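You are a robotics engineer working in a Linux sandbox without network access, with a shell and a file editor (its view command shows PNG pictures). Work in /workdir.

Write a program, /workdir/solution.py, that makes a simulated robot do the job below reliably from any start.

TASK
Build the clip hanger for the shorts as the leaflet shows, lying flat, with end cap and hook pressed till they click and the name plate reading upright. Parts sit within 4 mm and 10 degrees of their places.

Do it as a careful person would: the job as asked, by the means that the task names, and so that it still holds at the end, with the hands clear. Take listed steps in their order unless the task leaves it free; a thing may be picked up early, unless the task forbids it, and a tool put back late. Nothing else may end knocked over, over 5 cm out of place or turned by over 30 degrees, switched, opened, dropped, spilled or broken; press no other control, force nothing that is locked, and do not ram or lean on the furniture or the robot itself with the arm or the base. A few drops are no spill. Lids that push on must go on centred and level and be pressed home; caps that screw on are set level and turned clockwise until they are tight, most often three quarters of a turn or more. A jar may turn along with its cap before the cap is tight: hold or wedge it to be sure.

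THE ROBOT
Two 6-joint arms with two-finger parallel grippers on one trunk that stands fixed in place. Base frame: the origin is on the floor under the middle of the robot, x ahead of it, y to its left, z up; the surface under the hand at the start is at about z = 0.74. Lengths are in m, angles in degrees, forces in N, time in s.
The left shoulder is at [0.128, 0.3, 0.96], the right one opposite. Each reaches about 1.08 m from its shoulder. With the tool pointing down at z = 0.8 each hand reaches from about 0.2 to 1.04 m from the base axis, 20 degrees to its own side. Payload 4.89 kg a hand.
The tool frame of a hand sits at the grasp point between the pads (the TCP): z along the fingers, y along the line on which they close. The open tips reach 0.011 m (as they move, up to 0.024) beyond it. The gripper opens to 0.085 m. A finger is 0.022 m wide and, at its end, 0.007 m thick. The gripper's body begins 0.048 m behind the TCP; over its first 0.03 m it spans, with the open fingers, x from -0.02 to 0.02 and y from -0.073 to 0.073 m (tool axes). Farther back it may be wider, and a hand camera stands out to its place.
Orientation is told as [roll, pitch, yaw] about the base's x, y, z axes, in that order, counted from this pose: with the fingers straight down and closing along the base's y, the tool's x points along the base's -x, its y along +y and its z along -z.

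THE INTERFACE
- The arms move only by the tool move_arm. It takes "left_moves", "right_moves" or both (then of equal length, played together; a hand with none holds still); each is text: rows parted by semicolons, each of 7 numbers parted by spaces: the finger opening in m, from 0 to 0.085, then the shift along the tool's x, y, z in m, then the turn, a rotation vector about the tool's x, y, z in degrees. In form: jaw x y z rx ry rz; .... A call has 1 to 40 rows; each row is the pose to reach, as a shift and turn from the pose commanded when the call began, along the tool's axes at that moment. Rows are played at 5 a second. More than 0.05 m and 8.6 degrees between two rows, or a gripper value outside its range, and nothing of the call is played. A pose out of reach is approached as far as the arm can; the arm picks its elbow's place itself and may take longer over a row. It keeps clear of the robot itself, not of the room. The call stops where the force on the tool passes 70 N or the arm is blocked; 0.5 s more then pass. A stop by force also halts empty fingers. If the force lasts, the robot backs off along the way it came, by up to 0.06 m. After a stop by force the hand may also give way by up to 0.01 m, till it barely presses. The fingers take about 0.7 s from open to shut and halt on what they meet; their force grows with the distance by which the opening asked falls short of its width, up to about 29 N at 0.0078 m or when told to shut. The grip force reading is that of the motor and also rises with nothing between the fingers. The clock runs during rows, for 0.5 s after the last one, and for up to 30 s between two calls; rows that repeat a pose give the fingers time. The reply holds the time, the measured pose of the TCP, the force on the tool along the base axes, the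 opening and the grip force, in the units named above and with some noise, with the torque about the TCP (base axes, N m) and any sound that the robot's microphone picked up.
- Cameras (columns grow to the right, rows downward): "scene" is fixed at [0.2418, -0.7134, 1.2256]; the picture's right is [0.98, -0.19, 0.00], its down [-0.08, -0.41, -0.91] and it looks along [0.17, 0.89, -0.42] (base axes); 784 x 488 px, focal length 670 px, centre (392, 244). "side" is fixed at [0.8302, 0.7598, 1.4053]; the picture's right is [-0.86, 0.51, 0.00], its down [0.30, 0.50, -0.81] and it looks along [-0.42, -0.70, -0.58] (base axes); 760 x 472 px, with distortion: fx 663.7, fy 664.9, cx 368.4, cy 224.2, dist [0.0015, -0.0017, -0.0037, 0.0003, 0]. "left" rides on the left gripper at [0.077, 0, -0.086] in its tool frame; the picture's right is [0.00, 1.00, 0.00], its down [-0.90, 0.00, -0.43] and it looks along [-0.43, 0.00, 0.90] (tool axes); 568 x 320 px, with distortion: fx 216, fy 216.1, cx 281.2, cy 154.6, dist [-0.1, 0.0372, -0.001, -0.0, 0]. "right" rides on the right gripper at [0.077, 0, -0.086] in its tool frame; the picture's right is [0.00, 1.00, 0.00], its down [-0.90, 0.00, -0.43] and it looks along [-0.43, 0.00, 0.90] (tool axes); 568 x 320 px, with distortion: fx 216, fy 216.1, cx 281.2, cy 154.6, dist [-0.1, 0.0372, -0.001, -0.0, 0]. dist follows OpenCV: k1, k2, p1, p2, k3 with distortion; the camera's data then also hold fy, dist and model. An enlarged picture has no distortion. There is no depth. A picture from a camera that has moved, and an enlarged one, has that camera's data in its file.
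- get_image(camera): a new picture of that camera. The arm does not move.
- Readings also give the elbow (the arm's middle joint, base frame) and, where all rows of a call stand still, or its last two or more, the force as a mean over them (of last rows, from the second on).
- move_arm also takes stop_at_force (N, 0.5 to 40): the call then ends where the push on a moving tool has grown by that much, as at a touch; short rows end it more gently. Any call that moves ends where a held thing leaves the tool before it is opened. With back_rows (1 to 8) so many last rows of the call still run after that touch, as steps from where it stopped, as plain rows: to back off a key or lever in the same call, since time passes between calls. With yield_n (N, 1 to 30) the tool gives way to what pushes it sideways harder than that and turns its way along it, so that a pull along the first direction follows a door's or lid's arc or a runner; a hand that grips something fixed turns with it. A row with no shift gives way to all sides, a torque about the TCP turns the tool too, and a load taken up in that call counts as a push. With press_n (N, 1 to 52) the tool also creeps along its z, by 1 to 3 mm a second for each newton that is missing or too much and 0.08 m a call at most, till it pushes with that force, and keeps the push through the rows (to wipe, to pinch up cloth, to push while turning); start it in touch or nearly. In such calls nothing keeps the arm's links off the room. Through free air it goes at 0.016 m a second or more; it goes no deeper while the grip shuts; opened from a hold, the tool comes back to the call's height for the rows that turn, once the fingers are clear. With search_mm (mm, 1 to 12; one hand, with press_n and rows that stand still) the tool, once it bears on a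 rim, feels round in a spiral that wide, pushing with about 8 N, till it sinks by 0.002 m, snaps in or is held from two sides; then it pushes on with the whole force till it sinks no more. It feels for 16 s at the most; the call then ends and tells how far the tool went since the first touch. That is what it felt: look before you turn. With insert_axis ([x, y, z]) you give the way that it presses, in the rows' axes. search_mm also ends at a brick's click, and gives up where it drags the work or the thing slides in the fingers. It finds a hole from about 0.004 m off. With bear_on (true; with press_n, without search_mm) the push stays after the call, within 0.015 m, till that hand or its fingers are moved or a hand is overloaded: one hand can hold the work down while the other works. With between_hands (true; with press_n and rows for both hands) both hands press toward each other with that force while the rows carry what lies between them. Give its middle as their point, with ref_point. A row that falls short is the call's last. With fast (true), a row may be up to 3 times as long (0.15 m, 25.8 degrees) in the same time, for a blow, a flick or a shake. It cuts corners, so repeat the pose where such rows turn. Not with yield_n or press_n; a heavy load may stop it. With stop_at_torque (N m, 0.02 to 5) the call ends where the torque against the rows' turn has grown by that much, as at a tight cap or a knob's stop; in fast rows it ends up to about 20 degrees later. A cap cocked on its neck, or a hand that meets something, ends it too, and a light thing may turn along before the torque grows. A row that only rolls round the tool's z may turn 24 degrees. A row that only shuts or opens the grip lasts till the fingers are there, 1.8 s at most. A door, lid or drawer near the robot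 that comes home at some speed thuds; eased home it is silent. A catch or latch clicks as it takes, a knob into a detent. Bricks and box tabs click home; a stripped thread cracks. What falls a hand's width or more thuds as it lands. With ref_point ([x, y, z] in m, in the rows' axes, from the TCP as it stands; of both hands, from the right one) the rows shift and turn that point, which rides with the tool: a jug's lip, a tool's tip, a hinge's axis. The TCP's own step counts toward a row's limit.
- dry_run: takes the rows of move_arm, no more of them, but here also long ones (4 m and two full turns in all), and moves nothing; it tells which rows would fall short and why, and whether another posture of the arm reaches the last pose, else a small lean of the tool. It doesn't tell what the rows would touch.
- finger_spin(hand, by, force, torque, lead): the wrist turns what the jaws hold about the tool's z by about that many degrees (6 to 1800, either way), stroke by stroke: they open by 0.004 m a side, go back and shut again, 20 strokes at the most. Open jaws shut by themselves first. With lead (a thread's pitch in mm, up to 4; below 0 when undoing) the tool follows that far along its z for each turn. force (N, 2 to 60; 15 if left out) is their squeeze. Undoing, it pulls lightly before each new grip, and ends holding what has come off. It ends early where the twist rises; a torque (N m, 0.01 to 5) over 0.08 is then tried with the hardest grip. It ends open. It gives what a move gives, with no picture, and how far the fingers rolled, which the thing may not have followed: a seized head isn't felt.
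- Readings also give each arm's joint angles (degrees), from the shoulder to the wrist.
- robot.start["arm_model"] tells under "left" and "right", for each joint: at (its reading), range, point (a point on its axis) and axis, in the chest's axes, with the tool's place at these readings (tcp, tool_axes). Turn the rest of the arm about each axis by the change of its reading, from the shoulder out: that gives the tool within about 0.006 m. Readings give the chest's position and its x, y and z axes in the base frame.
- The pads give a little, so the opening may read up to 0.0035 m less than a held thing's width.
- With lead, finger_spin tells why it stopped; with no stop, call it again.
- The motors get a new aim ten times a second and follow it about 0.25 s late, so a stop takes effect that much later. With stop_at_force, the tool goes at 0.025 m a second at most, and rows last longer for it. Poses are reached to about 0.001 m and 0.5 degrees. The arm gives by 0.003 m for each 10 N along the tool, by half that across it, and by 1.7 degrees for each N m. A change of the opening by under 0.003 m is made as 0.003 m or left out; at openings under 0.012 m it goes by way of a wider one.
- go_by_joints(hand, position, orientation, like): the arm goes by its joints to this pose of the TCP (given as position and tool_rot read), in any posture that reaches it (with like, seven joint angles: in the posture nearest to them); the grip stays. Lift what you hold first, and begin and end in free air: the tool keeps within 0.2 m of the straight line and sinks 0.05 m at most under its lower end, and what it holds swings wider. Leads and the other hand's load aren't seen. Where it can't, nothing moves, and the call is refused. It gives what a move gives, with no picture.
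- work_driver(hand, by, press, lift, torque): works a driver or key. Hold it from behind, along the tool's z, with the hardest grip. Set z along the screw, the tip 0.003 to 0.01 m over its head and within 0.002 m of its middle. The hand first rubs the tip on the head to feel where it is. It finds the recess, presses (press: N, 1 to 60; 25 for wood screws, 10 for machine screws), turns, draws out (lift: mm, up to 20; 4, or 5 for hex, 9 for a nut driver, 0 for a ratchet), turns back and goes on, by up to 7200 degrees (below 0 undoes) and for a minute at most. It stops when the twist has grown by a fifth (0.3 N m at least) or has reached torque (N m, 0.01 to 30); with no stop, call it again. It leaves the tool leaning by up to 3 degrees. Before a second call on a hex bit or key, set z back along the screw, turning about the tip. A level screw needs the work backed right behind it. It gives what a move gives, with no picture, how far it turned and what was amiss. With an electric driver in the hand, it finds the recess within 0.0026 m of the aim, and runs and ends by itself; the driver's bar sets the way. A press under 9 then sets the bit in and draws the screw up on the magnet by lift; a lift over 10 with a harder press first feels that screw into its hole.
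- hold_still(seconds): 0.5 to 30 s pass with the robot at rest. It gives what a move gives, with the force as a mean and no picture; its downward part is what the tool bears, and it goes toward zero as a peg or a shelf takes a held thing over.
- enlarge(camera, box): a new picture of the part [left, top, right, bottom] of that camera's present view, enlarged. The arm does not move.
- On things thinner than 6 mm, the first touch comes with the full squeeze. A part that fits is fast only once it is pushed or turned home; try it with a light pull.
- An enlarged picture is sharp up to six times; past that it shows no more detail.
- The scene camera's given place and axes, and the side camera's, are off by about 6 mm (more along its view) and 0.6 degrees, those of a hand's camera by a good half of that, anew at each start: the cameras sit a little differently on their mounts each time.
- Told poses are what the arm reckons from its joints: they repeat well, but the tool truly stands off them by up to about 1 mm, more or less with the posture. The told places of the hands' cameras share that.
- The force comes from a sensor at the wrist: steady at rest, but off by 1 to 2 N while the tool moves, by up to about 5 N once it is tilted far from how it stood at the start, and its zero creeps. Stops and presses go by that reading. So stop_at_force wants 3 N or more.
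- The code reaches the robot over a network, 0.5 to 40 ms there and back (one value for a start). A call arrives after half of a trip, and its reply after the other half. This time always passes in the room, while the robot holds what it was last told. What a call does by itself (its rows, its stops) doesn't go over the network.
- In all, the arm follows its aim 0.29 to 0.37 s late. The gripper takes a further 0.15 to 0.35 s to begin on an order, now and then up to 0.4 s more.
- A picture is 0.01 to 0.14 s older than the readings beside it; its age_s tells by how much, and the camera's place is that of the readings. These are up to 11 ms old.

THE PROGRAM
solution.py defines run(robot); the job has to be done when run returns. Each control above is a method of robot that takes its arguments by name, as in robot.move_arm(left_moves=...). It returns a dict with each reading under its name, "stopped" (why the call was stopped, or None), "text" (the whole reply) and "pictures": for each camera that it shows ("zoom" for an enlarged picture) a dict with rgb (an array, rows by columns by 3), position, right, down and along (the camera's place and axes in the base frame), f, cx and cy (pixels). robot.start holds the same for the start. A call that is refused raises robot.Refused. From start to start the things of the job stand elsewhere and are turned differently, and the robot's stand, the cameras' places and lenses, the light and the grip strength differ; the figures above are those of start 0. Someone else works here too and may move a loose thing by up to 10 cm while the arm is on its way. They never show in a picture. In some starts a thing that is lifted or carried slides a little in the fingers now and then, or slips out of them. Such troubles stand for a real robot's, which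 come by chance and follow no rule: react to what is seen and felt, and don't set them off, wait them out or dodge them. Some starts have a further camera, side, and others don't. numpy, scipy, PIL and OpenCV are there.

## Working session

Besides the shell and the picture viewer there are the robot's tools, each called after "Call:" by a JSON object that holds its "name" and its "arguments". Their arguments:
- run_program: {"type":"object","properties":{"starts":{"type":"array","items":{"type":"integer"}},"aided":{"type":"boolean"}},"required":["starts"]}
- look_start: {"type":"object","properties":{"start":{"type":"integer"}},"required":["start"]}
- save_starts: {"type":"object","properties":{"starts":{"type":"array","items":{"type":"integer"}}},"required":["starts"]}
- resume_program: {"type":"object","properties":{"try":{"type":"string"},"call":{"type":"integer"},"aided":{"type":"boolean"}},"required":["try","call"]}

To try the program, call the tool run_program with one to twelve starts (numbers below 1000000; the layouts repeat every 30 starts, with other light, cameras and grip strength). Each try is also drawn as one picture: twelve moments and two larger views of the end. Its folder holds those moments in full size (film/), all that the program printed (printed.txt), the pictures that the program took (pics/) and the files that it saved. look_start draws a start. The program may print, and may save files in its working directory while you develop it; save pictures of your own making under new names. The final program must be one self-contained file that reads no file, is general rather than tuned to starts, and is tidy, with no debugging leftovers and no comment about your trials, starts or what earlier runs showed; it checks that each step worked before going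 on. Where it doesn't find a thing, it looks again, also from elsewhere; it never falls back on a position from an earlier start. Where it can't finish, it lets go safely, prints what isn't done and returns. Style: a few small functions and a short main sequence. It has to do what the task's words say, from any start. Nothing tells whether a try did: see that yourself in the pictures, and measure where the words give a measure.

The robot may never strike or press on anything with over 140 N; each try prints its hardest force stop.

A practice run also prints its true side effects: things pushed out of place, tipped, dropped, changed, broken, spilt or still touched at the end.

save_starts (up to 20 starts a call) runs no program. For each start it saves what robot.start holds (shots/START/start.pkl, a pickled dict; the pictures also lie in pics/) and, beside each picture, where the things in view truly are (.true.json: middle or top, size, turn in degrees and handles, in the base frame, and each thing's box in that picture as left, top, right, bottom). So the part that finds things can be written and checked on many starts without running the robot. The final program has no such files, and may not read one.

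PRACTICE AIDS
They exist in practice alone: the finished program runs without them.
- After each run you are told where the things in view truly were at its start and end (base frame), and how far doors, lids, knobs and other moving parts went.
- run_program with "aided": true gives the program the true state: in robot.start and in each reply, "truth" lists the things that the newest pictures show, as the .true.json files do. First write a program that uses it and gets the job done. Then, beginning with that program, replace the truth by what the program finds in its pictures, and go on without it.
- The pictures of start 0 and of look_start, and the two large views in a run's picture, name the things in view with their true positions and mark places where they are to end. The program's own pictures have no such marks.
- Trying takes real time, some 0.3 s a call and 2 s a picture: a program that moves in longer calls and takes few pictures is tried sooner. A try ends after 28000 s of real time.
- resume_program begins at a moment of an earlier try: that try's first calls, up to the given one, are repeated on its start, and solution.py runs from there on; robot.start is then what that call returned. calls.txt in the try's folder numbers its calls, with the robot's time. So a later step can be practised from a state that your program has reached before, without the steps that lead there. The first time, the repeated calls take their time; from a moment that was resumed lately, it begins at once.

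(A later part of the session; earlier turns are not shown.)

```bash
cd /workdir; cat src/d_arm.py
```

```text
# ---------------------------------------------------------------- arms

class Arm:
    """One arm. Its pose is that of the fingertips' middle; unturned, it closes along y, camera toward the robot."""

    def __init__(self, robot, name):
        self.robot, self.name, self.side = robot, name, 1 if name == "left" else -1
        self.reply, self.jaw = robot.start, OPEN
        self.held, self.origin = 0, None        # the width of its load, and the pose at which it took it
        self.missed = []                        # the poses at which a grip has failed
        self.pose = self.measured()
        self.lens = robot.start["pictures"][name]
        self.camera = inverse(self.pose) @ View(self.lens).told
        self.shoulder = 1000 * np.add(robot.start["arm_model"][name]["point"][0], robot.start["chest position"])
        self.mount, self.mat = np.eye(4), pose(550, 0, TABLE + MAT[2])

    def read(self, what):
        return np.array(self.reply[f"{self.name}_{what}"], float)

    def measured(self):
        return pose(*1000 * self.read("position"), *self.read("tool_rot")[::-1]) @ pose(z=-TIP)

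    def opening(self):
        return 1000 * float(self.read("width"))

    def wrist(self, place):
        """How far the last joint stands from the middle of its range at this pose."""
        x, y, _ = place[:3, 3] - self.shoulder
        heading = np.arctan2(y, x) + self.side * np.arcsin(min(1, WRIST_OFFSET / np.hypot(x, y)))
        return wrap(numbers(place)[3] - np.degrees(heading))

    def path(self, goal, step):
        """Poses along the straight way to a pose, turning the way round that the wrist can."""
        start, way = numbers(self.pose), numbers(goal) - numbers(self.pose)
        turn = self.wrist(goal) - self.wrist(self.pose)
        way[3] = turn + wrap(way[3] - turn)
        count = int(np.ceil(max(np.linalg.norm(way[:3]) / step, np.linalg.norm(way[3:]) / 7, 1)))
        return [pose(*start + way * k / count) for k in range(1, count + 1)]

    def rows(self, path):
        tool, rows = pose(z=TIP, pitch=180), []
        for place in path:
            change = inverse(self.pose @ tool) @ place @ tool
            turn = Rotation.from_matrix(change[:3, :3]).as_rotvec(degrees=True)
            rows.append(" ".join(f"{value:.5f}" for value in (self.jaw / 1000, *change[:3, 3] / 1000, *turn)))
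        return {f"{self.name}_moves": ";".join(rows)}

    def can(self, goal):
        """Whether the hand gets to a pose from above."""
        route = self.path(self.above(goal), 40)[::-4][::-1] + [goal]
        return "fall short" not in self.robot.dry_run(**self.rows(route))["text"]

    def move(self, goal, jaw=None, step=40, rest=1, loaded=False, **options):
        """Goes straight to a pose. Tells why the call was stopped, if it was."""
        self.jaw = self.jaw if jaw is None else jaw
        path = self.path(goal, min(step, 20) if self.held else step) + [goal] * rest
        while path:
            now, path = path[:40], path[40:]
            self.reply = self.robot.move_arm(**self.rows(now), **options)
            self.follow(now[-1], loaded or path)
            if self.opening() < self.held - 2.5:
                self.held = 0
                raise Trouble(f"the {self.name} hand lost its load")
            if self.reply["stopped"]:
                return self.reply["stopped"]
        return None

    def follow(self, commanded, strained):
        """Keeps track of the commanded pose, from which the next rows count, by blending the readings in."""
        error = numbers(inverse(commanded) @ self.measured())
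        trust = 1 if self.reply["stopped"] else 0 if strained else 1 if np.linalg.norm(error) > 2 else 0.3
        self.pose = commanded @ pose(*trust * error)

    def reach(self, goal, slack=8, **options):
        """A move through free air, which has to arrive."""
        stopped = self.move(goal, **options)
        if np.linalg.norm((self.pose - goal)[:3, 3]) > (1 if stopped else slack):
            raise Trouble(f"the {self.name} hand did not get where it should: {stopped or 'out of reach'}")

    def above(self, place):
        """A pose, raised where it is too low to carry a load over the mat."""
        return pose(z=max(0, self.mat[2, 3] + CARRY - place[2, 3])) @ place

    def rise(self):
        """Lifts the hand clear of all on the mat; where the robot's body is in the way, outward as well."""
        goal = self.above(self.pose)
        if self.pose[2, 3] < goal[2, 3] - 2:
            self.reach(goal, slack=np.inf, step=15, rest=0)
        if self.pose[2, 3] < goal[2, 3] - 8:
            self.reach(pose(40) @ goal, step=15)

    def travel(self, goal, **options):
        """Rises clear of all on the mat, and goes to a pose or as near over it as stays clear."""
        self.rise()
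        self.reach(self.above(goal), **options)

    def lower(self, goal, **options):
        """Goes to a pose on the mat from above, feeling for anything in the way."""
        self.travel(goal, **options)
        self.reach(goal, slack=3, step=5, stop_at_force=5)

    def grasp(self, hand, width):
        """Grips something of about this width at a pose, or as near over it as the fingertips get."""
        self.travel(hand, jaw=width + (10 if width > 10 else 16))
        touched = self.move(hand, step=5, stop_at_force=5)
        self.move(self.pose if touched else hand, jaw=0, rest=3)
        if not 0.55 * width < self.opening() < 1.2 * width + 2:
            self.missed.append(hand)
            self.release()
            raise Trouble(f"the {self.name} hand missed its grip")
        self.held = self.opening()

    def release(self):
        self.held = 0
        self.move(self.pose, jaw=min(OPEN, self.opening() + 10), rest=2)
        self.rise()

    def put_down(self, hand):
        """Lowers the load to about this pose of the hand, till it bears on something, and lets go."""
        self.move(pose(z=-0.5) @ hand, step=3, stop_at_force=4)
        self.release()

    def withdraw(self):
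        """Puts any load back where it came from, and takes the hand off the work."""
        if self.held:
            with suppress(Trouble):
                self.lower(pose(z=8) @ self.origin)
                self.put_down(self.origin)
        if self.jaw == 0 and self.opening() > 2:
            self.release()
        self.stand_by()

    def stand_by(self):
        home = pose(420, self.side * 500, 1000)
        if np.linalg.norm(self.pose - home) > 5:
            self.rise()
            if not self.can(home):              # too near the robot's body to go straight
                self.move(pose(max(0, 480 - self.pose[0, 3])) @ self.pose)
            self.reach(home, jaw=OPEN)

    def picture(self, points):
        """An enlarged picture of these points. The camera's place is reckoned from the hand's, so the two agree."""
        size = np.array(self.lens["rgb"].shape[1::-1])
        lens = np.array([[self.lens["f"], 0, self.lens["cx"]], [0, self.lens["f"], self.lens["cy"]], [0, 0, 1]])
        rays = at(inverse(self.pose @ self.camera @ self.mount), points)
        distortion = np.array(self.lens.get("dist", np.zeros(5)))
        pixels = cv2.projectPoints(rays, np.zeros(3), np.zeros(3), lens, distortion)[0][:, 0]
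        corners = [*np.clip(pixels.min(axis=0), 0, size - 40), *np.clip(pixels.max(axis=0), 40, size)]
        zoom = self.robot.enlarge(camera=self.name, box=[int(c) for c in corners])["pictures"]["zoom"]
        return View({**zoom, "position": (self.measured() @ self.camera)[:3, 3] / 1000}, self.mount)

    def look(self, spot, half, eye):
        """A picture of a field round a pose, from a point in that pose's axes, or higher where the leaflet is near."""
        near_leaflet = max(0, at(inverse(self.mat) @ spot, eye)[0] - 0.7 * MAT[0])
        eye = np.add(eye, [0, 0, max(0, 1.5 * near_leaflet + 150 - eye[2])])
        hand = spot @ pose(pitch=11 + np.degrees(np.arctan2(eye[0], eye[2])))
        hand[:3, 3] += at(spot, eye) - (hand @ self.camera)[:3, 3]
        self.rise()
        if self.move(self.above(hand), jaw=OPEN, rest=2):
            raise Trouble(f"the {self.name} hand was stopped on its way to look")
        return self.picture(at(spot, lifted(box(-half[0], half[0], -half[1], half[1]))))

    def find_mat(self):
        """Finds the mat roughly, from high above."""
        points = raster(self.mat, 400, 600, 4)
        for x in (420, 500, 340):
            self.reach(pose(x, 0, 1080), rest=2)
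            green = likeness(self.picture(points[::100, ::150].reshape(-1, 3)).sample(points), "mat") > 0.5
            x, y, z = points[cv2.morphologyEx(np.uint8(green), cv2.MORPH_OPEN, np.ones((3, 3))) > 0].T
            if len(x) > MAT[0] * MAT[1] / 10:
                return pose(x.max() - MAT[0], (y.min() + y.max()) / 2, z[0])
        raise Trouble("the mat is not in sight")

    def calibrate(self, mat):
        """Finds how the camera sits on the hand, and the mat's height, from views of the mat's grid."""
        self.mat = mat
        sights = [(0, 220, 0, -50, 260), (80, 200, 0, 20, 170), (90, -20, 0, -85, 160),
                  *[(70, 120, yaw, -30, 160) for yaw in (30, -50, -120)]]
        for shift in (0, -40, 40):
            views = [self.look(mat @ pose(x + shift, self.side * y, yaw=self.side * yaw),
                               (0.38 * height, 0.8 * height), (ahead, 0, height))
                     for x, y, yaw, ahead, height in sights]
            mount, plane, error = fit_mount(views, mat)
            if error < 0.4:
                self.mount, self.mat = mount, plane
                return
        raise Trouble(f"the {self.name} camera could not be set by the mat's grid")
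```

```bash
cd /workdir; cat src/e_job.py
```

```text
# ---------------------------------------------------------------- the work place

class Bench:
    """The two arms, and what they know of the parts."""

    def __init__(self, robot):
        self.arms = self.left, self.right = Arm(robot, "left"), Arm(robot, "right")
        self.troubles = Trouble, robot.Refused
        self.parts = make_parts()
        self.frame = self.parts[0]
        self.frame.seated = True
        self.first = None       # pose at which the frame was first seen
        self.rests = []         # outlines of the blocks under the rod and the hook
        self.threaded = False   # whether the rod was let go of in the frame

    def named(self, name):
        return next(part for part in self.parts if part.name == name)

    def loose(self):
        return [part for part in self.parts if not part.seated]

    def others(self, part):
        return [other for other in self.parts if other is not part and other.place is not None]

    def obstacles(self, part):
        return [other.footprint() for other in self.others(part)] + self.rests * (part.colour != "metal")

    def seat(self, part):
        return self.frame.place @ part.seat

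    def zone(self, part):
        return at(self.frame.place, lifted(part.zone))

    def settle(self, part, place):
        """Notes where a part is; what is built in goes with the frame."""
        part.place = place
        for other in self.parts[1:] if part is self.frame else ():
            if other.seated:
                other.place = self.seat(other)

    def start_over(self):
        """Counts what only lies in the frame as loose again."""
        for part in self.parts[1:]:
            part.seated = False

    def alone(self, arm):
        """Gives an arm the whole mat to itself."""
        (self.left if arm is self.right else self.right).stand_by()
        return arm

    def nearest(self, part):
        """Both arms, that on the part's side first."""
        return self.arms if part.place[1, 3] > self.right.mat[1, 3] + 80 else self.arms[::-1]

    def clear(self):
        """Takes both hands off the work, an empty one first."""
        for arm in sorted(self.arms, key=lambda arm: arm.held):
            with suppress(*self.troubles):
                arm.withdraw()


def survey(bench, shift):
    """Looks over the whole mat for the frame and all that is not built in."""
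    views = [bench.alone(arm).look(arm.mat @ pose(x + shift, arm.side * 190 - shift), (135, 280), (-60, 0, 330))
             for arm in bench.arms for x in (-115, 115)]
    last = {part: part.place for part in bench.loose() if part.place is not None}
    for part in last:
        part.place = None
    for part in [bench.frame, *sorted(bench.loose(), key=lambda part: -np.ptp(part.outline))]:
        field = bench.right.mat @ pose(6, 0, part.rise)
        score, place = match(views, part, field, (254, 460), 2, part.turns(4), bench.others(part))
        if part in last and np.linalg.norm((place - last[part])[:2, 3]) > np.ptp(part.outline):
            # either it was moved, or something else looks like it
            there = match(views, part, last[part], abs(part.outline).max(axis=0) + 12, 2, [0], bench.others(part))
            place = there[1] if there[0] > max(score - 0.2, 0.5) else place
        bench.settle(part, place)
    right, left = bench.named("right clip"), bench.named("left clip")
    if not right.seated and not left.seated and right.place[1, 3] > left.place[1, 3]:
        right.place, left.place = left.place, right.place
    if bench.first is None:
        bench.first = bench.frame.place
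        bench.rests = [at(bench.named(name).place, lifted(box(x - 8, x + 8, -half, half)))
                       for name, x, half in (("rod", 90, 14), ("rod", -100, 14), ("hook", -45, 13), ("hook", 31, 33))]


def find(bench, arm, part):
    """Measures a part from close by. Wire, which may lie on its rests or off them, is seen from two sides."""
    on_top = room(bench.obstacles(part), part.place[:3, 3]) < 0
    rise = part.seat[2, 3] + bench.frame.rise if part.seated else part.rise + 2 * bench.frame.rise * on_top
    spot = pose(*part.place[:2, 3], arm.mat[2, 3] + rise)
    half = abs(part.footprint() - spot[:3, 3]).max(axis=0)[:2] + 22
    height = max(150, half[0] / 0.38, half[1] / 1.05)
    sides = (0.3, -0.3) if part.colour == "metal" else (0,)
    views = [bench.alone(arm).look(spot, half, height * (part.place[:3, 1] * side + [0, 0, 1])) for side in sides]
    large = np.ptp(part.outline) > 100
    turns = numbers(part.place)[3] + np.arange(-10, 10.1, 1) if large else part.turns(1.5)
    score, place = match(views, part, spot, half, 1 if large else 0.5, turns, bench.others(part))
    place, share = refine(views, part, place)
    if part.colour == "metal":
        leaning, better = refine(views, part, place, level=False)
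        if abs(at(leaning, lifted(part.outline))[:, 2] - spot[2, 3]).max() > 2.5:
            place, share = leaning, better
    place, agreement = right_way(views, part, place, bench.others(part))
    part.tipped = agreement < 0.35 if part.name == "name plate" else "clip" in part.name and max(score, share) < 0.75
    plain = score > 0.25 and share > 0.5 and not part.tipped
    askew = score > 0.35 and not part.seated and np.linalg.norm((place - spot)[:3, 3]) < 15
    if not plain and not askew:
        raise Trouble(f"the {part.name} is not where it was")
    bench.settle(part, place)
    if part.name == "cube":
        find_hole(bench, arm, part, spot, half)


def find_hole(bench, arm, cube, spot, half):
    """Looks at the cube across its freest corner and lays its x along its hole. With the hole upright it has tipped."""
    place = max((cube.place @ pose(yaw=yaw) for yaw in (0, 90, 180, 270)),
                key=lambda turned: room(bench.obstacles(cube), at(turned, [(20, 8, 0), (8, 20, 0)])).min())
    sideways = spot @ pose(yaw=90 * arm.side)
    axis = hole_axis(arm.look(sideways, half, at(inverse(sideways) @ place, [70, 70, 150])), place)
    cube.place = min((place @ pose(yaw=90 * axis + flip) for flip in (0, 180)),
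                     key=lambda turned: distance(turned, bench.seat(cube)))
    cube.tipped = axis == 2


def check(bench, arm, part, slack):
    """Makes sure by a picture that a part lies in its seat, above all in line with the rod; else it counts as loose."""
    part.place, part.seated = bench.seat(part), True
    try:
        find(bench, arm, part)
        x, y, _, yaw = (numbers(inverse(bench.frame.place) @ part.place) - numbers(part.seat))[:4]
        swing = abs(np.radians(wrap(yaw, part.period))) * abs(part.outline).max()
        if np.hypot(x, y / 2) + swing > slack or part.tipped:
            raise Trouble(f"the {part.name} is off its place")
    except bench.troubles:
        part.seated = False
        raise


def shortfall(bench):
    """How far the rod is short of home, by how far it sticks out of the frame's hole; OUTSIDE if it isn't in it."""
    view = bench.right.look(bench.frame.place @ pose(-40, -250), (25, 250), (0, 0, 230))
    metal = likeness(view.sample(raster(bench.frame.place @ pose(-40, -328, yaw=-90), 175, 12, 1)), "metal")
    reach = np.argmax(np.cumsum(metal[:, 10:15].max(axis=1) - metal[:, [0, -1]].min(axis=1) - 0.5))
    return reach - 16 if 8 < reach < OUTSIDE + 5 else OUTSIDE


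# ---------------------------------------------------------------- handling

def finger_points(part, grip):
    """Points that the opened fingers cover at a grip."""
    return at(part.place @ grip, [(x, side * (part.span(grip) / 2 + y), 0)
                                  for x in range(-PAD, PAD + 1, 2) for y in (4, 9, 14) for side in (-1, 1)])


def best_grip(bench, arm, part, grips, goal):
    """Of these grips and their reverses, the one in reach that leaves fingers and wrist most room, and how much."""
    grips = [grip @ pose(yaw=flip) for grip in grips for flip in (0, 180)]
    gaps = room(bench.obstacles(part), np.array([finger_points(part, grip) for grip in grips]))
    spare = np.array([170 - max(abs(arm.wrist(place @ grip)) for place in (part.place, goal)) for grip in grips])
    misses = np.array([sum(distance(hand, part.place @ grip) < 6 for hand in arm.missed) for grip in grips])
    merits = np.minimum(gaps.min(axis=1), spare / 10).clip(max=3) - 1.5 * misses
    for n in np.argsort(-merits, kind="stable"):
        if spare[n] > 0 and arm.can(part.place @ grips[n]):
            return grips[n], merits[n]
    return None, 0


def take(arm, part, grip):
    """Grips a part where it was last seen. Gives the hand's pose in the part's axes."""
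    arm.grasp(part.place @ grip, part.span(grip))
    arm.origin = arm.pose
    x, _, z = at(inverse(part.place @ grip), arm.measured()[:3, 3])
    return grip @ pose(x, 0, z)


def fetch(bench, arm, part):
    """Takes a part as it has to be held for its seat, first laying it elsewhere where that can't be done."""
    for _ in range(5):
        find(bench, arm, part)
        grip, merit = best_grip(bench, arm, part, [part.grip], bench.seat(part))
        leaning = part.colour != "metal" and part.overlap(bench.obstacles(part)) > 3
        if merit > 0 and not part.tipped and not leaning:
            return take(arm, part, grip)
        lay_aside(bench, part)
    raise Trouble(f"the {part.name} does not lie as it has to be taken")


def free_spot(bench, part):
    """The nearest pose on the mat at which a part and the fingers round it are in reach and in the way of nothing."""
    spots = raster(bench.right.mat, MAT[0] - 50, MAT[1] - 40, 10).reshape(-1, 3)
    half = np.maximum(abs(part.outline).max(axis=0) + [5, 20], 25)
    too_near = [box(0, 270, -190, 300) * [1, arm.side] + arm.shoulder[:2] for arm in bench.arms]
    too_far = [box(710, 1300, -900, 900)]
    taken = bench.obstacles(part) + [bench.zone(other) for other in bench.loose()] + too_near + too_far
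    gaps = room(taken, spots[:, None] + raster(pose(yaw=90), *half, 5).reshape(-1, 3)).min(axis=1)
    return spots[np.argmax(50 * np.minimum(gaps, 15) - np.linalg.norm(spots - part.place[:3, 3], axis=1))][:2]


def lay_aside(bench, part):
    """Lays a part on a free spot with an arm that can take it, and rolls it over on the way if it has tipped."""
    size = abs(part.outline).max()
    along = sorted(np.linspace(-1, 1, 15) * min(size, 105), key=lambda x: abs(x - part.grip[0, 3]))
    grips = [pose(x, y, 3 - part.rise) for x in along for y in (0, -3, 3)
             if cv2.pointPolygonTest(np.float32(part.outline), (x, 0), True) > -1]
    grips += [nudge @ pose(z=3 - part.rise, yaw=90) for nudge in pattern(y=5, yaw=12) if size < 30]
    for arm in bench.nearest(part):
        find(bench, arm, part)
        way = 1 if part.place[1, 0] > 0 else -1
        yaw = 90 * way if part.tipped or size > 10 else 90 * round(numbers(part.place)[3] / 90)
        spot = pose(*free_spot(bench, part), arm.mat[2, 3] + part.rise, yaw)
        grip, _ = best_grip(bench, arm, part, [pose(z=2, yaw=90, pitch=35 * way)] * bool(part.tipped) + grips, spot)
        if grip is not None:
            hand = spot @ take(arm, part, grip) @ pose(pitch=-2 * numbers(grip)[4])
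            arm.travel(pose(z=CARRY) @ hand)
            arm.put_down(hand)
            return bench.settle(part, spot)
    raise Trouble(f"neither hand can take the {part.name}")


def make_room(bench, part):
    """Lays aside the loose parts that are in the way of fitting this one."""
    for other in bench.loose():
        if other is not part and other.overlap([bench.zone(part)]) > 0:
            lay_aside(bench, other)


def straighten(bench):
    """Slides the frame back to where it first lay, if it was pushed so far that the rod's way into it is elsewhere."""
    arm, frame, grip = bench.right, bench.frame, pose(29, 0, -5, 90)
    if not bench.threaded and np.linalg.norm((frame.place - bench.first) @ [-40, -375, 0, 1]) > 40:
        find(bench, arm, frame)
        arm.grasp(frame.place @ grip, 42)
        arm.origin = bench.first @ grip
        bench.start_over()
        arm.reach(arm.origin, step=5)
        arm.release()
        raise Trouble("the frame had been pushed askew")


def pattern(**steps):
    """Nudges that try no change of pose, then steps either way in two of its numbers."""
    counts = sorted(((a, b) for a in range(-2, 3) for b in range(-2, 3) if a * a + b * b <= 5), key=np.linalg.norm)
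    return [pose(**{name: step * n for (name, step), n in zip(steps.items(), count)}) for count in counts]


def feel_in(arm, start, goal, nudges):
    """Moves the load from one pose of the hand to another; where it meets an edge, backs off and tries beside it."""
    way = (goal - start)[:3, 3] / np.linalg.norm((goal - start)[:3, 3])
    for nudge in nudges:
        short = max(0, (goal - arm.pose)[:3, 3] @ way)
        arm.reach(pose(*-short * way) @ goal @ nudge)
        if not arm.move(goal @ nudge, step=5, stop_at_force=5):
            return nudge
        arm.reach(pose(*-3 * way) @ arm.pose)
    arm.reach(start, step=10)
    raise Trouble("the part does not go in")


def press(arm, start, goal):
    """Feels the load onto its hole or pin, and presses it on till it clicks."""
    way = (goal - start)[:3, 3] / np.linalg.norm((goal - start)[:3, 3])
    goal = goal @ feel_in(arm, start, pose(*-5 * way) @ goal, pattern(y=1.5, z=1.5))
    for depth in range(-2, 36, 2):
        stopped = arm.move(pose(*depth * way) @ goal, step=2, loaded=True)
        if "snap" in arm.reply.get("heard", ""):
            return arm.move(pose(*2 * way) @ goal, step=2, loaded=True)
        if stopped or abs(arm.read("force") @ way) > 32:
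            break
    arm.move(start, step=2, loaded=True)
    raise Trouble("the part did not click")


# ---------------------------------------------------------------- the leaflet's steps

def set_in(bench, part):
    """Sets the sleeve, a clip, the cube or the name plate down in its seat; from right beside it, slides it there."""
    arm = bench.nearest(part)[0]
    find(bench, arm, bench.frame)
    hand = bench.seat(part) @ fetch(bench, arm, part)
    if distance(arm.pose, hand) < 8:
        arm.move(pose(z=1) @ hand, step=2, stop_at_force=5)
    else:
        arm.travel(pose(z=15) @ hand, rest=2)
        early = 1.5 if part.seat[2, 3] else 7
        hand = hand @ feel_in(arm, arm.pose, pose(z=early) @ hand, pattern(x=0.8, y=0.8))
    arm.put_down(hand)
    check(bench, arm, part, 1.6)


def hold_down(bench):
    """The left fingers press the frame's left end to the mat."""
    bench.left.lower(bench.frame.place @ pose(-20, 144, 11), jaw=0, rest=3)
    bench.left.move(bench.left.pose, press_n=12, bear_on=True, rest=5)


def rod_at(bench, short):
    """The rod's pose this far short of home, a little high so that its head clears the mat."""
    return bench.seat(bench.named("rod")) @ pose(-short, z=1.2)


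def start_rod(bench, rod):
    """Takes the rod by its middle, and feels it in halfway."""
    arm = bench.right
    for part in bench.parts[1:4]:
        check(bench, arm, part, 2.2)
    middle = fetch(bench, arm, rod)
    start = pose(z=-1.2) @ rod_at(bench, OUTSIDE) @ middle
    arm.travel(start)
    hold_down(bench)
    arm.lower(start, rest=2)
    try:
        feel_in(arm, start, rod_at(bench, HALFWAY) @ middle, pattern(yaw=0.5, pitch=0.5))
        arm.release()
    finally:
        bench.threaded = not arm.held


def draw_out(bench, rod, short):
    """Draws the rod out of the frame by its middle, to be laid on a free spot and started anew."""
    arm = bench.right
    arm.grasp(pose(z=-3) @ rod_at(bench, short) @ rod.grip, rod.width)
    arm.reach(rod_at(bench, OUTSIDE) @ rod.grip, step=10)
    bench.threaded, rod.place = False, bench.seat(rod)
    rod.place = pose(*free_spot(bench, rod), arm.mat[2, 3] + rod.rise, 90)
    arm.origin = pose(z=-6) @ rod.place @ rod.grip
    raise Trouble("the rod does not go on from where it is")


def push_rod(bench, rod, short):
    """Pushes the rod home by its head, unless that hangs over the mat's edge or the rod sticks."""
    arm, head = bench.right, pose(-163.5, 0, -5.5)
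    if short > MAT[1] - 180:
        draw_out(bench, rod, short)
    arm.grasp(pose(z=-1.2) @ rod_at(bench, short) @ head, 14)
    short = max(short, HALFWAY)
    try:
        nudge = feel_in(arm, rod_at(bench, short) @ head, rod_at(bench, 4) @ head, pattern(yaw=0.35, pitch=0.35))
    except Trouble:
        if arm.held:
            arm.release()
            draw_out(bench, rod, short)
        raise
    arm.move(rod_at(bench, -2) @ head @ nudge, step=2, stop_at_force=4)
    arm.release()


def thread(bench, rod):
    """Slides the rod in from the right, or on from where it was left, while the left hand holds the frame down."""
    find(bench, bench.right, bench.frame)
    short = shortfall(bench) if bench.threaded else OUTSIDE
    bench.threaded = short < OUTSIDE
    if bench.threaded:
        hold_down(bench)
    else:
        start_rod(bench, rod)
    push_rod(bench, rod, HALFWAY if short == OUTSIDE else short)
    bench.left.rise()
    if shortfall(bench) > 7:
        raise Trouble("the rod is not home")
    rod.seated = True


def press_cap(bench, cap):
    """Presses the end cap on while the right fingers stand behind the rod's head."""
    arm, helper = bench.left, bench.right
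    find(bench, arm, bench.frame)
    grip = fetch(bench, arm, cap)
    start = bench.seat(cap) @ pose(17) @ grip
    arm.travel(start)
    helper.lower(bench.frame.place @ pose(-40, -193, -5.5, 90), jaw=0, rest=3)
    helper.move(bench.frame.place @ pose(-40, -183, -5.5, 90), step=2, stop_at_force=5)
    arm.lower(start, rest=2)
    press(arm, start, bench.seat(cap) @ grip)
    cap.seated = True
    arm.release()
    helper.reach(helper.pose @ pose(-3))
    helper.rise()


def press_hook(bench, hook):
    """Presses the hook in through the cube while the right fingers, leaning away, back the frame from inside."""
    arm, helper = bench.left, bench.right
    find(bench, arm, bench.frame)
    check(bench, arm, bench.named("cube"), 2.2)
    grip = fetch(bench, arm, hook)
    start = bench.seat(hook) @ pose(37) @ grip
    beside, against = (bench.frame.place @ pose(x, 0, -1.2, pitch=-35) for x in (-6, -1.5))
    arm.travel(start)
    helper.lower(beside, jaw=35)
    helper.move(against, step=2, stop_at_force=5)
    arm.lower(start, rest=2)
    press(arm, start, bench.seat(hook) @ grip)
    hook.seated = True
    arm.release()
    helper.reach(beside)
    helper.rise()


def build(bench):
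    """Fits part after part. After trouble it puts back what it holds, looks again and goes on from what it sees."""
    steps = {"rod": thread, "end cap": press_cap, "hook": press_hook}
    failures = Counter()
    while bench.loose() and max(failures.values(), default=0) < 9:
        try:
            survey(bench, 25 * (sum(failures.values()) % 3))
            straighten(bench)
            for part in bench.loose():
                make_room(bench, part)
                steps.get(part.name, set_in)(bench, part)
        except bench.troubles as trouble:
            print(f"Looking again: {trouble}")
            bench.clear()
            due = bench.loose()[0]
            failures[due] += 1
            if failures[due] % 3 == 0 and not bench.threaded:
                bench.start_over()


def run(robot):
    bench = Bench(robot)
    try:
        mat = bench.alone(bench.right).find_mat()
        for arm in bench.arms:
            bench.alone(arm).calibrate(mat)
        build(bench)
    except bench.troubles as trouble:
        print(f"Stopped: {trouble}")
    bench.clear()
    missing = ", ".join(part.name for part in bench.loose())
    print(f"Not fitted: {missing}" if missing else "The hanger is built.")
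```

```bash
cd /workdir; cat src/z_debug.py; cat /tmp/t.py; ls runs/046_start300; cat runs/046_start300/printed.txt | tail -40; grep -n -i "cap\|Trouble\|Looking" runs/046_start300/debug.txt | cut -c1-220 | head -120
```

```text
# ================= debugging aids (not part of the final program)
import pickle, time, traceback
np.set_printoptions(suppress=True, precision=1, linewidth=200)
NAME={'frame':'wooden hanger frame','sleeve':'non-slip sleeve','rod':'hanger rod','right clip':'waistband clip','left clip':'waistband clip','hook':'swivel hook','end cap':'rod end cap','cube':'size cube','name plate':'name plate'}
LOG={'finds':[],'truth':{}}
VERBOSE=True
import builtins
def print(*a):
    with open('debug.txt','a') as f: builtins.print(*a,file=f)
    if str(a[0]).startswith(('Looking','Stopped','Not fitted','The hanger','Letting','real','Traceback')): builtins.print(*a)
def _note(r):
    if isinstance(r,dict) and r.get('truth'):
        LOG['last']=r['truth']
def _true(part,truth):
    c=[t for t in truth if t['name']==NAME[part.name]]
    if not c: return None
    return min(c,key=lambda t:np.linalg.norm(np.array(t['centre'][:2])*1000-part.place[:2,3]))
def _tstr(t): return 'unseen' if t is None else f"{np.array(t['centre'])*1000} yaw {t['yaw']} tilt {t['tilt']} z {np.array(t['foot_top_z'])*1000}"
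_move=Arm.move
def move(self,goal,**k):
    r=_move(self,goal,**k); _note(self.reply); LOG['n']=LOG.get('n',0)+1
    e=numbers(inverse(goal)@self.measured())
    if not k.get('loaded') and 'press_n' not in k and (np.linalg.norm(self.read('force'))>5 or (k.get('rest',1) and np.linalg.norm(e[:3])>2.5 and not r)):
        print(f"   AUDIT t{self.reply['t']:.0f} {self.name} {numbers(goal)} err {e} F {self.read('force')} T {np.array2string(self.read('torque'),precision=2)} {k} {traceback.extract_stack()[-3].name}/{traceback.extract_stack()[-2].name} | {self.reply['text'][:120]!r}")
    if r or k.get('loaded') or 'heard' in self.reply or 'press_n' in k or (VERBOSE and ('stop_at_force' in k or k.get('jaw')==0)):
        print(f"      t{self.reply['t']:.0f} {self.name} {numbers(goal)} err {np.array2string(e,precision=2)} F {self.read('force')} T {np.array2string(self.read('torque'),precision=2)} w {self.opening():.1f} {self.reply.get('heard','')} {str(r)[:70] if r else ''}")
    return r
Arm.move=move
_pic=Arm.picture
def picture(self,points):
    rb=self.robot
    class R:
        def enlarge(_,**k):
            r=rb.enlarge(**k); _note(r); LOG.setdefault('pics',[]).append((r['pictures']['zoom'],self.mount)); return r
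    self.robot=R()
    try: return _pic(self,points)
    finally: self.robot=rb
Arm.picture=picture
_match,_refine=match,refine
def match(*a):
    r=_match(*a); LOG['score']=r[0]
    if a[4]==2: print(f'   survey {a[1].name} {r[0]:.2f} {numbers(r[1])[[0,1,3]]}')
    return r
_rw=right_way
def right_way(*a):
    r=_rw(*a); LOG["agree"]=r[1]; return r
def refine(*a,**k):
    r=_refine(*a,**k); LOG.setdefault('ref',[]).append(r); return r
_find=find
def find(bench,arm,part):
    LOG['ref']=[]; n=len(LOG.get('pics',[])); before=part.place
    try: _find(bench,arm,part)
    finally:
        t=_true(part,LOG.get('last',[]))
        print(f"  find {part.name} ({arm.name}) pic {n} sc {LOG.get("score",0):.2f} ag {LOG.get("agree",0):.2f}{" TIPPED" if part.tipped else ""}",*[f'{numbers(p)} {s:.2f}' for p,s in LOG['ref']],'| true',_tstr(t), '| seat err', numbers(inverse(bench.frame.place@part.seat)@part.place)[[0,1,3]] if part.seated and part is not bench.frame else '')
        LOG['finds'].append((part.name,arm.name,n,len(LOG.get('pics',[])),before,part.place,arm.mat,t,part.seated,[(o.name,o.place) for o in bench.others(part)]))
_sf=shortfall
def shortfall(bench):
    r=_sf(bench); t=[t for t in LOG.get('last',[]) if t['name']=='hanger rod']
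    tr=-(inverse(bench.frame.place@bench.named('rod').seat)@np.append(1000*np.array(t[0]['centre']),1))[0] if t else None
    print(f"  shortfall pic {len(LOG['pics'])-1} {r} true {tr}"); LOG.setdefault('short',[]).append((len(LOG['pics'])-1,bench.frame.place,r,tr)); return r
_cal=Arm.calibrate
def calibrate(self,mat):
    _cal(self,mat); print(self.name,'mount',np.round(numbers(self.mount),2).tolist(),'mat',np.round(numbers(self.mat),2).tolist())
Arm.calibrate=calibrate
def _wrap(name):
    f=globals()[name]
    def g(bench,*a):
        p=[x for x in a if isinstance(x,Part)]
        print(f"{name} {p[0].name if p else ''} t={bench.right.reply['t']:.0f}/{bench.left.reply['t']:.0f}")
        return f(bench,*a)
    globals()[name]=g
for n in ('set_in','thread','press_cap','press_hook','lay_aside','survey'): _wrap(n)
_run=run
def run(robot):
    t0=time.time()
    try: _run(robot)
    except Exception: print(traceback.format_exc()[-600:]); builtins.print(traceback.format_exc()[-400:])
    print('real',round(time.time()-t0),'moves',LOG.get('n'),'pics',len(LOG.get('pics',[])))
    pickle.dump(LOG,open('log.pkl','wb'))

# ---- practice harness: lets go of parts on the way
P={'cube':0.5,'hook':0.2,'end cap':0.3,'name plate':0.6,'right clip':0.4,'left clip':0.4}
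SKIP=[]
SEED=11
DROP={}
_fetch=fetch
def fetch(bench,arm,part):
    r=_fetch(bench,arm,part)
    if part.name in DROP: arm.drop=DROP.pop(part.name); arm.dropname=part.name
    return r
_travel=Arm.travel
def travel(self,goal,**k):
    f=getattr(self,'drop',None)
    if f is not None and self.held:
        self.drop=None; self.rise()
        path=self.path(self.above(goal),5)
        self.reach(path[min(len(path)-1,int(f*len(path)))],rest=0)
        held=self.held; self.held=0
        print(f'DROP {self.dropname} at {f:.2f} {numbers(self.pose)}'); builtins.print('drop',self.dropname)
        self.move(self.pose,jaw=held+8,rest=3); self.held=held; self.jaw=0
    return _travel(self,goal,**k)
Arm.travel=travel
_run2=run
def run(robot):
    T={t['name']:t for t in robot.start['truth']}
    c=np.round(np.array(T['name plate']['centre'][:2])*1000) if 'name plate' in T else np.array([1,1])
    rng=np.random.default_rng([SEED,int(robot.start['pictures']['scene']['rgb'].sum())])
    if not any(np.abs(c-s).max()<3 for s in SKIP):
        for n,p in P.items():
            if rng.random()<p: DROP[n]=rng.uniform(0.55,1)
    if T['wooden hanger frame']['centre'][0]>0.58: DROP['cube']=0.94; DROP['name plate']=0.9
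    _run2(robot)
calls.txt
debug.txt
film
film.png
log.pkl
pics
printed.txt
solution.py
drop left clip
Looking again: the left hand lost its load
Looking again: the left hand lost its load
drop end cap
Looking again: the left hand lost its load
Looking again: the left hand lost its load
Looking again: the part did not click
Looking again: the part did not click
Looking again: the part did not click
Looking again: the part did not click
Looking again: the part did not click
Looking again: the part did not click
Looking again: the end cap is not where it was
Not fitted: end cap, cube, hook, name plate
real 1980 moves 448 pics 100
11:   survey end cap 0.46 [321.4 329.7  67.6]
35:Looking again: the left hand lost its load
43:   survey end cap 0.56 [321.4 329.7 112.6]
52:Looking again: the left hand lost its load
60:   survey end cap 0.59 [321.4 327.7 -67.4]
99:press_cap end cap t=377/373
101:  find end cap (left) pic 51 sc 0.93 ag 0.63 [322.  329.4 751.3  90.1  -0.    0. ] 0.84 | true [322. 329. 753.] yaw 90.0 tilt 90 z [746. 759.] | seat err 
104:DROP end cap at 0.84 [388.8 273.5 784.3  90.1   0.1  -0. ]
105:Looking again: the left hand lost its load
110:   survey end cap 0.43 [391.6 243.9 -67.4]
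111:   survey end cap 0.00 [328.  323.4 -89.9]
113:press_cap end cap t=416/410
115:  find end cap (left) pic 57 sc 0.61 ag 0.34 [391.  247.5 751.3 -60.8  -0.    0. ] 0.27 | true [390. 249. 755.] yaw -22.0 tilt 0 z [746. 765.] | seat err 
118:Looking again: the left hand lost its load
123:   survey end cap 0.38 [ 389.6  247.9 -134.9]
125:press_cap end cap t=460/455
127:  find end cap (left) pic 63 sc 0.60 ag 0.33 [388.8 251.1 751.3 -49.9   0.    0. ] 0.29 | true [391. 249. 755.] yaw -24.0 tilt 0 z [746. 765.] | seat err 
147:Looking again: the part did not click
154:   survey end cap 0.34 [389.6 249.9 -44.9]
156:press_cap end cap t=554/549
158:  find end cap (left) pic 69 sc 0.59 ag 0.32 [387.8 252.3 751.3 127.9  -0.   -0. ] 0.27 | true [390. 250. 755.] yaw -20.0 tilt 0 z [746. 765.] | seat err 
179:Looking again: the part did not click
186:   survey end cap 0.36 [389.6 249.9 -44.9]
188:press_cap end cap t=652/647
190:  find end cap (left) pic 75 sc 0.59 ag 0.32 [387.9 252.1 751.3 125.6  -0.   -0. ] 0.23 | true [390. 250. 755.] yaw -23.0 tilt 0 z [746. 765.] | seat err 
213:Looking again: the part did not click
220:   survey end cap 0.33 [387.6 251.9 135.1]
222:press_cap end cap t=754/749
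224:  find end cap (left) pic 81 sc 0.56 ag 0.31 [387.5 251.3 751.3 124.   -0.   -0. ] 0.23 | true [390. 250. 755.] yaw -24.0 tilt 0 z [746. 765.] | seat err 
242:Looking again: the part did not click
249:   survey end cap 0.34 [387.6 249.9 -44.9]
251:press_cap end cap t=844/839
253:  find end cap (left) pic 87 sc 0.58 ag 0.32 [386.9 251.1 751.3 123.6  -0.   -0. ] 0.21 | true [389. 249. 755.] yaw -26.0 tilt 0 z [746. 765.] | seat err 
273:Looking again: the part did not click
280:   survey end cap 0.33 [387.6 249.9 135.1]
282:press_cap end cap t=939/934
284:  find end cap (left) pic 93 sc 0.58 ag 0.32 [386.4 250.7 751.3 121.3  -0.   -0. ] 0.18 | true [388. 249. 755.] yaw -26.0 tilt 0 z [746. 765.] | seat err 
302:Looking again: the part did not click
309:   survey end cap 0.43 [207.9 113.5  90.1]
310:   survey end cap 0.28 [389.5 245.5 -58.7]
312:press_cap end cap t=1029/1024
314:  find end cap (left) pic 99 sc 0.15 ag 0.55 [201.9 111.  751.3  90.8  -0.   -0. ] 0.37 | true [389. 248. 755.] yaw -29.0 tilt 0 z [746. 765.] | seat err 
315:Looking again: the end cap is not where it was
316:Not fitted: end cap, cube, hook, name plate
```

```bash
cd /workdir; cat mp.py; python3 mp.py /tmp/m.png 046_start300:51,57,63,69; sed -n 99,150p runs/046_start300/debug.txt | cut -c1-230
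```

```text
import pickle,sys,numpy as np,cv2
ims=[]
for a in sys.argv[2:]:
    run,idx=a.split(':'); L=pickle.load(open(f'runs/{run}/log.pkl','rb'))
    for i in idx.split(','):
        im=L['pics'][int(i)][0]['rgb']; s=min(568/im.shape[1],400/im.shape[0]); im=cv2.resize(im,None,fx=s,fy=s)
        im=np.pad(im,((0,400-im.shape[0]),(0,568-im.shape[1]),(0,0))); cv2.putText(im,f'{run}:{i}',(5,20),0,0.6,(255,255,0),2); ims.append(im)
while len(ims)%3: ims.append(ims[0]*0)
cv2.imwrite(sys.argv[1],np.vstack([np.hstack(ims[i:i+3]) for i in range(0,len(ims),3)])[...,::-1])
press_cap end cap t=377/373
  find frame (left) pic 50 sc 0.95 ag 1.00 [440.   80.2 752.5   0.1  -0.    0. ] 0.96 | true [440.  80. 754.] yaw -90.0 tilt 90 z [746. 762.] | seat err 
  find end cap (left) pic 51 sc 0.93 ag 0.63 [322.  329.4 751.3  90.1  -0.    0. ] 0.84 | true [322. 329. 753.] yaw 90.0 tilt 90 z [746. 759.] | seat err 
      t392 left [322.  333.4 746.5  90.1  -0.    0. ] err [ 0.22 -0.58  0.54 -0.14 -0.2   0.1 ] F [-0.4 -0.2  0.2] T [ 0.02 -0.05  0.  ] w 25.2  
      t394 left [322.  333.4 746.5  90.1  -0.    0. ] err [ 0.22 -0.68  0.54 -0.14 -0.2   0.1 ] F [-0.2 -0.5 -0.1] T [ 0.06 -0.02  0.01] w 15.6  
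DROP end cap at 0.84 [388.8 273.5 784.3  90.1   0.1  -0. ]
Looking again: the left hand lost its load
survey  t=380/403
   survey frame 0.87 [442.   78.   -1.3]
   survey hook 0.77 [531.4 320.2   0.1]
   survey name plate 0.12 [ 574.7 -211.7  153.1]
   survey end cap 0.43 [391.6 243.9 -67.4]
   survey end cap 0.00 [328.  323.4 -89.9]
   survey cube 0.78 [ 472.6 -157.9   90.1]
press_cap end cap t=416/410
  find frame (left) pic 56 sc 0.93 ag 1.00 [440.1  80.4 752.5   0.1  -0.   -0. ] 0.97 | true [440.  80. 754.] yaw -90.0 tilt 90 z [746. 762.] | seat err 
  find end cap (left) pic 57 sc 0.61 ag 0.34 [391.  247.5 751.3 -60.8  -0.    0. ] 0.27 | true [390. 249. 755.] yaw -22.0 tilt 0 z [746. 765.] | seat err 
      t436 left [393.  244.  746.5 -60.8  -0.    0. ] err [ 0.02  0.3  -0.16 -0.23  0.1   0.2 ] F [-0.5 -0.4  0. ] T [ 0.05 -0.07  0.  ] w 25.2  
      t438 left [393.  244.  746.5 -60.8  -0.    0. ] err [-0.21 -0.75 -0.06 -0.43  0.   -0.2 ] F [-1.4 -0.2  0. ] T [-0.01 -0.01 -0.3 ] w 15.6  
Looking again: the left hand lost its load
survey  t=425/448
   survey frame 0.78 [462.   82.1   6. ]
   survey hook 0.77 [531.4 320.2   0.1]
   survey name plate 0.09 [ 576.7 -213.7  144.1]
   survey end cap 0.38 [ 389.6  247.9 -134.9]
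   survey cube 0.82 [ 472.6 -157.9   90.1]
press_cap end cap t=460/455
  find frame (left) pic 62 sc 0.93 ag 1.00 [460.5  83.6 752.5   6.7  -0.    0. ] 0.97 | true [461.  83. 754.] yaw -83.0 tilt 90 z [746. 762.] | seat err 
  find end cap (left) pic 63 sc 0.60 ag 0.33 [388.8 251.1 751.3 -49.9   0.    0. ] 0.29 | true [391. 249. 755.] yaw -24.0 tilt 0 z [746. 765.] | seat err 
      t482 left [386.3 254.2 746.5 130.1  -0.   -0. ] err [ 0.17  0.08  0.04 -0.03  0.1   0.1 ] F [-0.2 -0.2  0.4] T [ 0.   -0.03  0.  ] w 25.2  
      t484 left [386.3 254.2 746.5 130.1  -0.   -0. ] err [ 0.13  0.08  0.04 -0.03  0.2   0.1 ] F [-0.2 -0.3  0.1] T [ 0.03 -0.04 -0.01] w 13.6  
      t491 right [ 443.2 -112.7  786.9   96.7   -0.    -0. ] err [ 0.52  0.33 -0.12  0.   -0.1   0.1 ] F [ 0.3 -0.2 -0.6] T [0.02 0.06 0.01] w 0.0  
      t493 right [ 443.2 -112.7  747.    96.7   -0.    -0. ] err [ 0.12  0.37  0.24 -0.1  -0.1   0.1 ] F [0.3 0.4 0.1] T [-0.09  0.05  0.  ] w 0.0  
      t495 right [ 442.1 -102.8  747.    96.7   -0.    -0. ] err [ 0.02 -0.28  0.14  0.   -0.1   0.1 ] F [ 0.3 -0.5 -0.5] T [0.05 0.06 0.  ] w 0.0  
      t499 left [399.3 261.3 747.7  96.7  -0.   -0. ] err [-0.05  0.24  0.5   0.1  -0.1   0.  ] F [-0.1 -0.5  0.2] T [ 0.05 -0.02  0.  ] w 13.6  
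      t501 left [400.7 249.4 747.7  96.7  -0.   -0. ] err [ 3.49 -0.68  0.6   0.   -0.1   0.  ] F [-0.7  1.2  0.1] T [ 0.02 -0.07 -0.01] w 13.6  stopped in row 4 (left hand): the force on the tool changed by as much
      t505 left [402.2 249.6 747.7  96.7  -0.   -0. ] err [ 2.28  0.12 -0.3   0.   -0.3  -0.1 ] F [-0.6  0.6 -0.2] T [ 0.09 -0.05 -0.01] w 13.6  stopped in row 3 (left hand): the force on the tool changed by as much
      t508 left [400.7 249.4 746.2  96.7  -0.   -0. ] err [0.91 0.11 0.3  0.   0.   0.2 ] F [-1.8  3.   0.6] T [ 0.   -0.05 -0.02] w 13.6  
      t509 left [401.1 246.4 746.2  96.7  -0.   -0. ] err [ 1.59  0.58  0.1   0.1  -0.1   0.2 ] F [-1.7  5.5 -0.4] T [ 0.04 -0.01  0.  ] w 13.6  
      t510 left [401.3 244.4 746.2  96.7  -0.   -0. ] err [ 2.53  0.32  0.    0.2  -0.3   0.2 ] F [-2.1  9.   0.6] T [ 0.14 -0.02  0.03] w 13.6  
      t512 left [401.5 242.4 746.2  96.7  -0.   -0. ] err [ 3.58 -0.01  0.    0.2  -0.5   0.1 ] F [-1.6 12.   0.8] T [0.19 0.01 0.07] w 13.6  
      t512 left [401.8 240.5 746.2  96.7  -0.   -0. ] err [ 4.89  0.29  0.2   0.3  -0.7   0.1 ] F [-1.9 15.1  1. ] T [ 0.24 -0.03  0.08] w 13.6  
      t514 left [402.  238.5 746.2  96.7  -0.   -0. ] err [ 5.58  0.45  0.1   0.3  -0.9   0.1 ] F [-2.4 19.7  1.9] T [ 0.37 -0.07  0.1 ] w 13.6  
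      t515 left [402.2 236.5 746.2  96.7  -0.   -0. ] err [ 6.76  0.46  0.3   0.4  -1.1   0.1 ] F [-2.3 22.9  2. ] T [ 0.36 -0.02  0.11] w 13.6  
      t516 left [402.5 234.5 746.2  96.7  -0.   -0. ] err [ 7.63  0.4   0.41  0.5  -1.3   0.1 ] F [-3.2 27.3  2.8] T [ 0.46 -0.04  0.14] w 13.6  
      t517 left [402.7 232.5 746.2  96.7  -0.   -0. ] err [ 8.97  0.42  0.31  0.5  -1.4   0.2 ] F [-3.4 29.8  2.4] T [ 0.53 -0.02  0.16] w 13.6  
      t518 left [402.9 230.5 746.2  96.7  -0.   -0. ] err [10.12  0.23  0.41  0.5  -1.6   0.2 ] F [-4.6 34.1  3.3] T [0.59 0.   0.19] w 13.6  
      t522 left [399.3 261.3 747.7  96.7  -0.   -0. ] err [-0.45  0.2  -0.1   0.   -0.1  -0.2 ] F [-0.4 -0.9 -0.2] T [ 0.11 -0.06 -0.01] w 13.6  
Looking again: the part did not click
      t532 left [386.2 254.2 754.5 130.1   0.1   0. ] err [-0.01  0.52  0.43 -0.02 -0.06 -0.13] F [-0.4  0.3  0.3] T [-0.04 -0.05  0.  ] w 13.6  
      t534 left [386.2 254.2 746.  130.1   0.1   0. ] err [ 0.63 -0.42  0.23 -0.02 -0.06 -0.13] F [-0.4 -0.6  0.5] T [ 0.07 -0.06 -0.01] w 13.6  
survey  t=527/541
```

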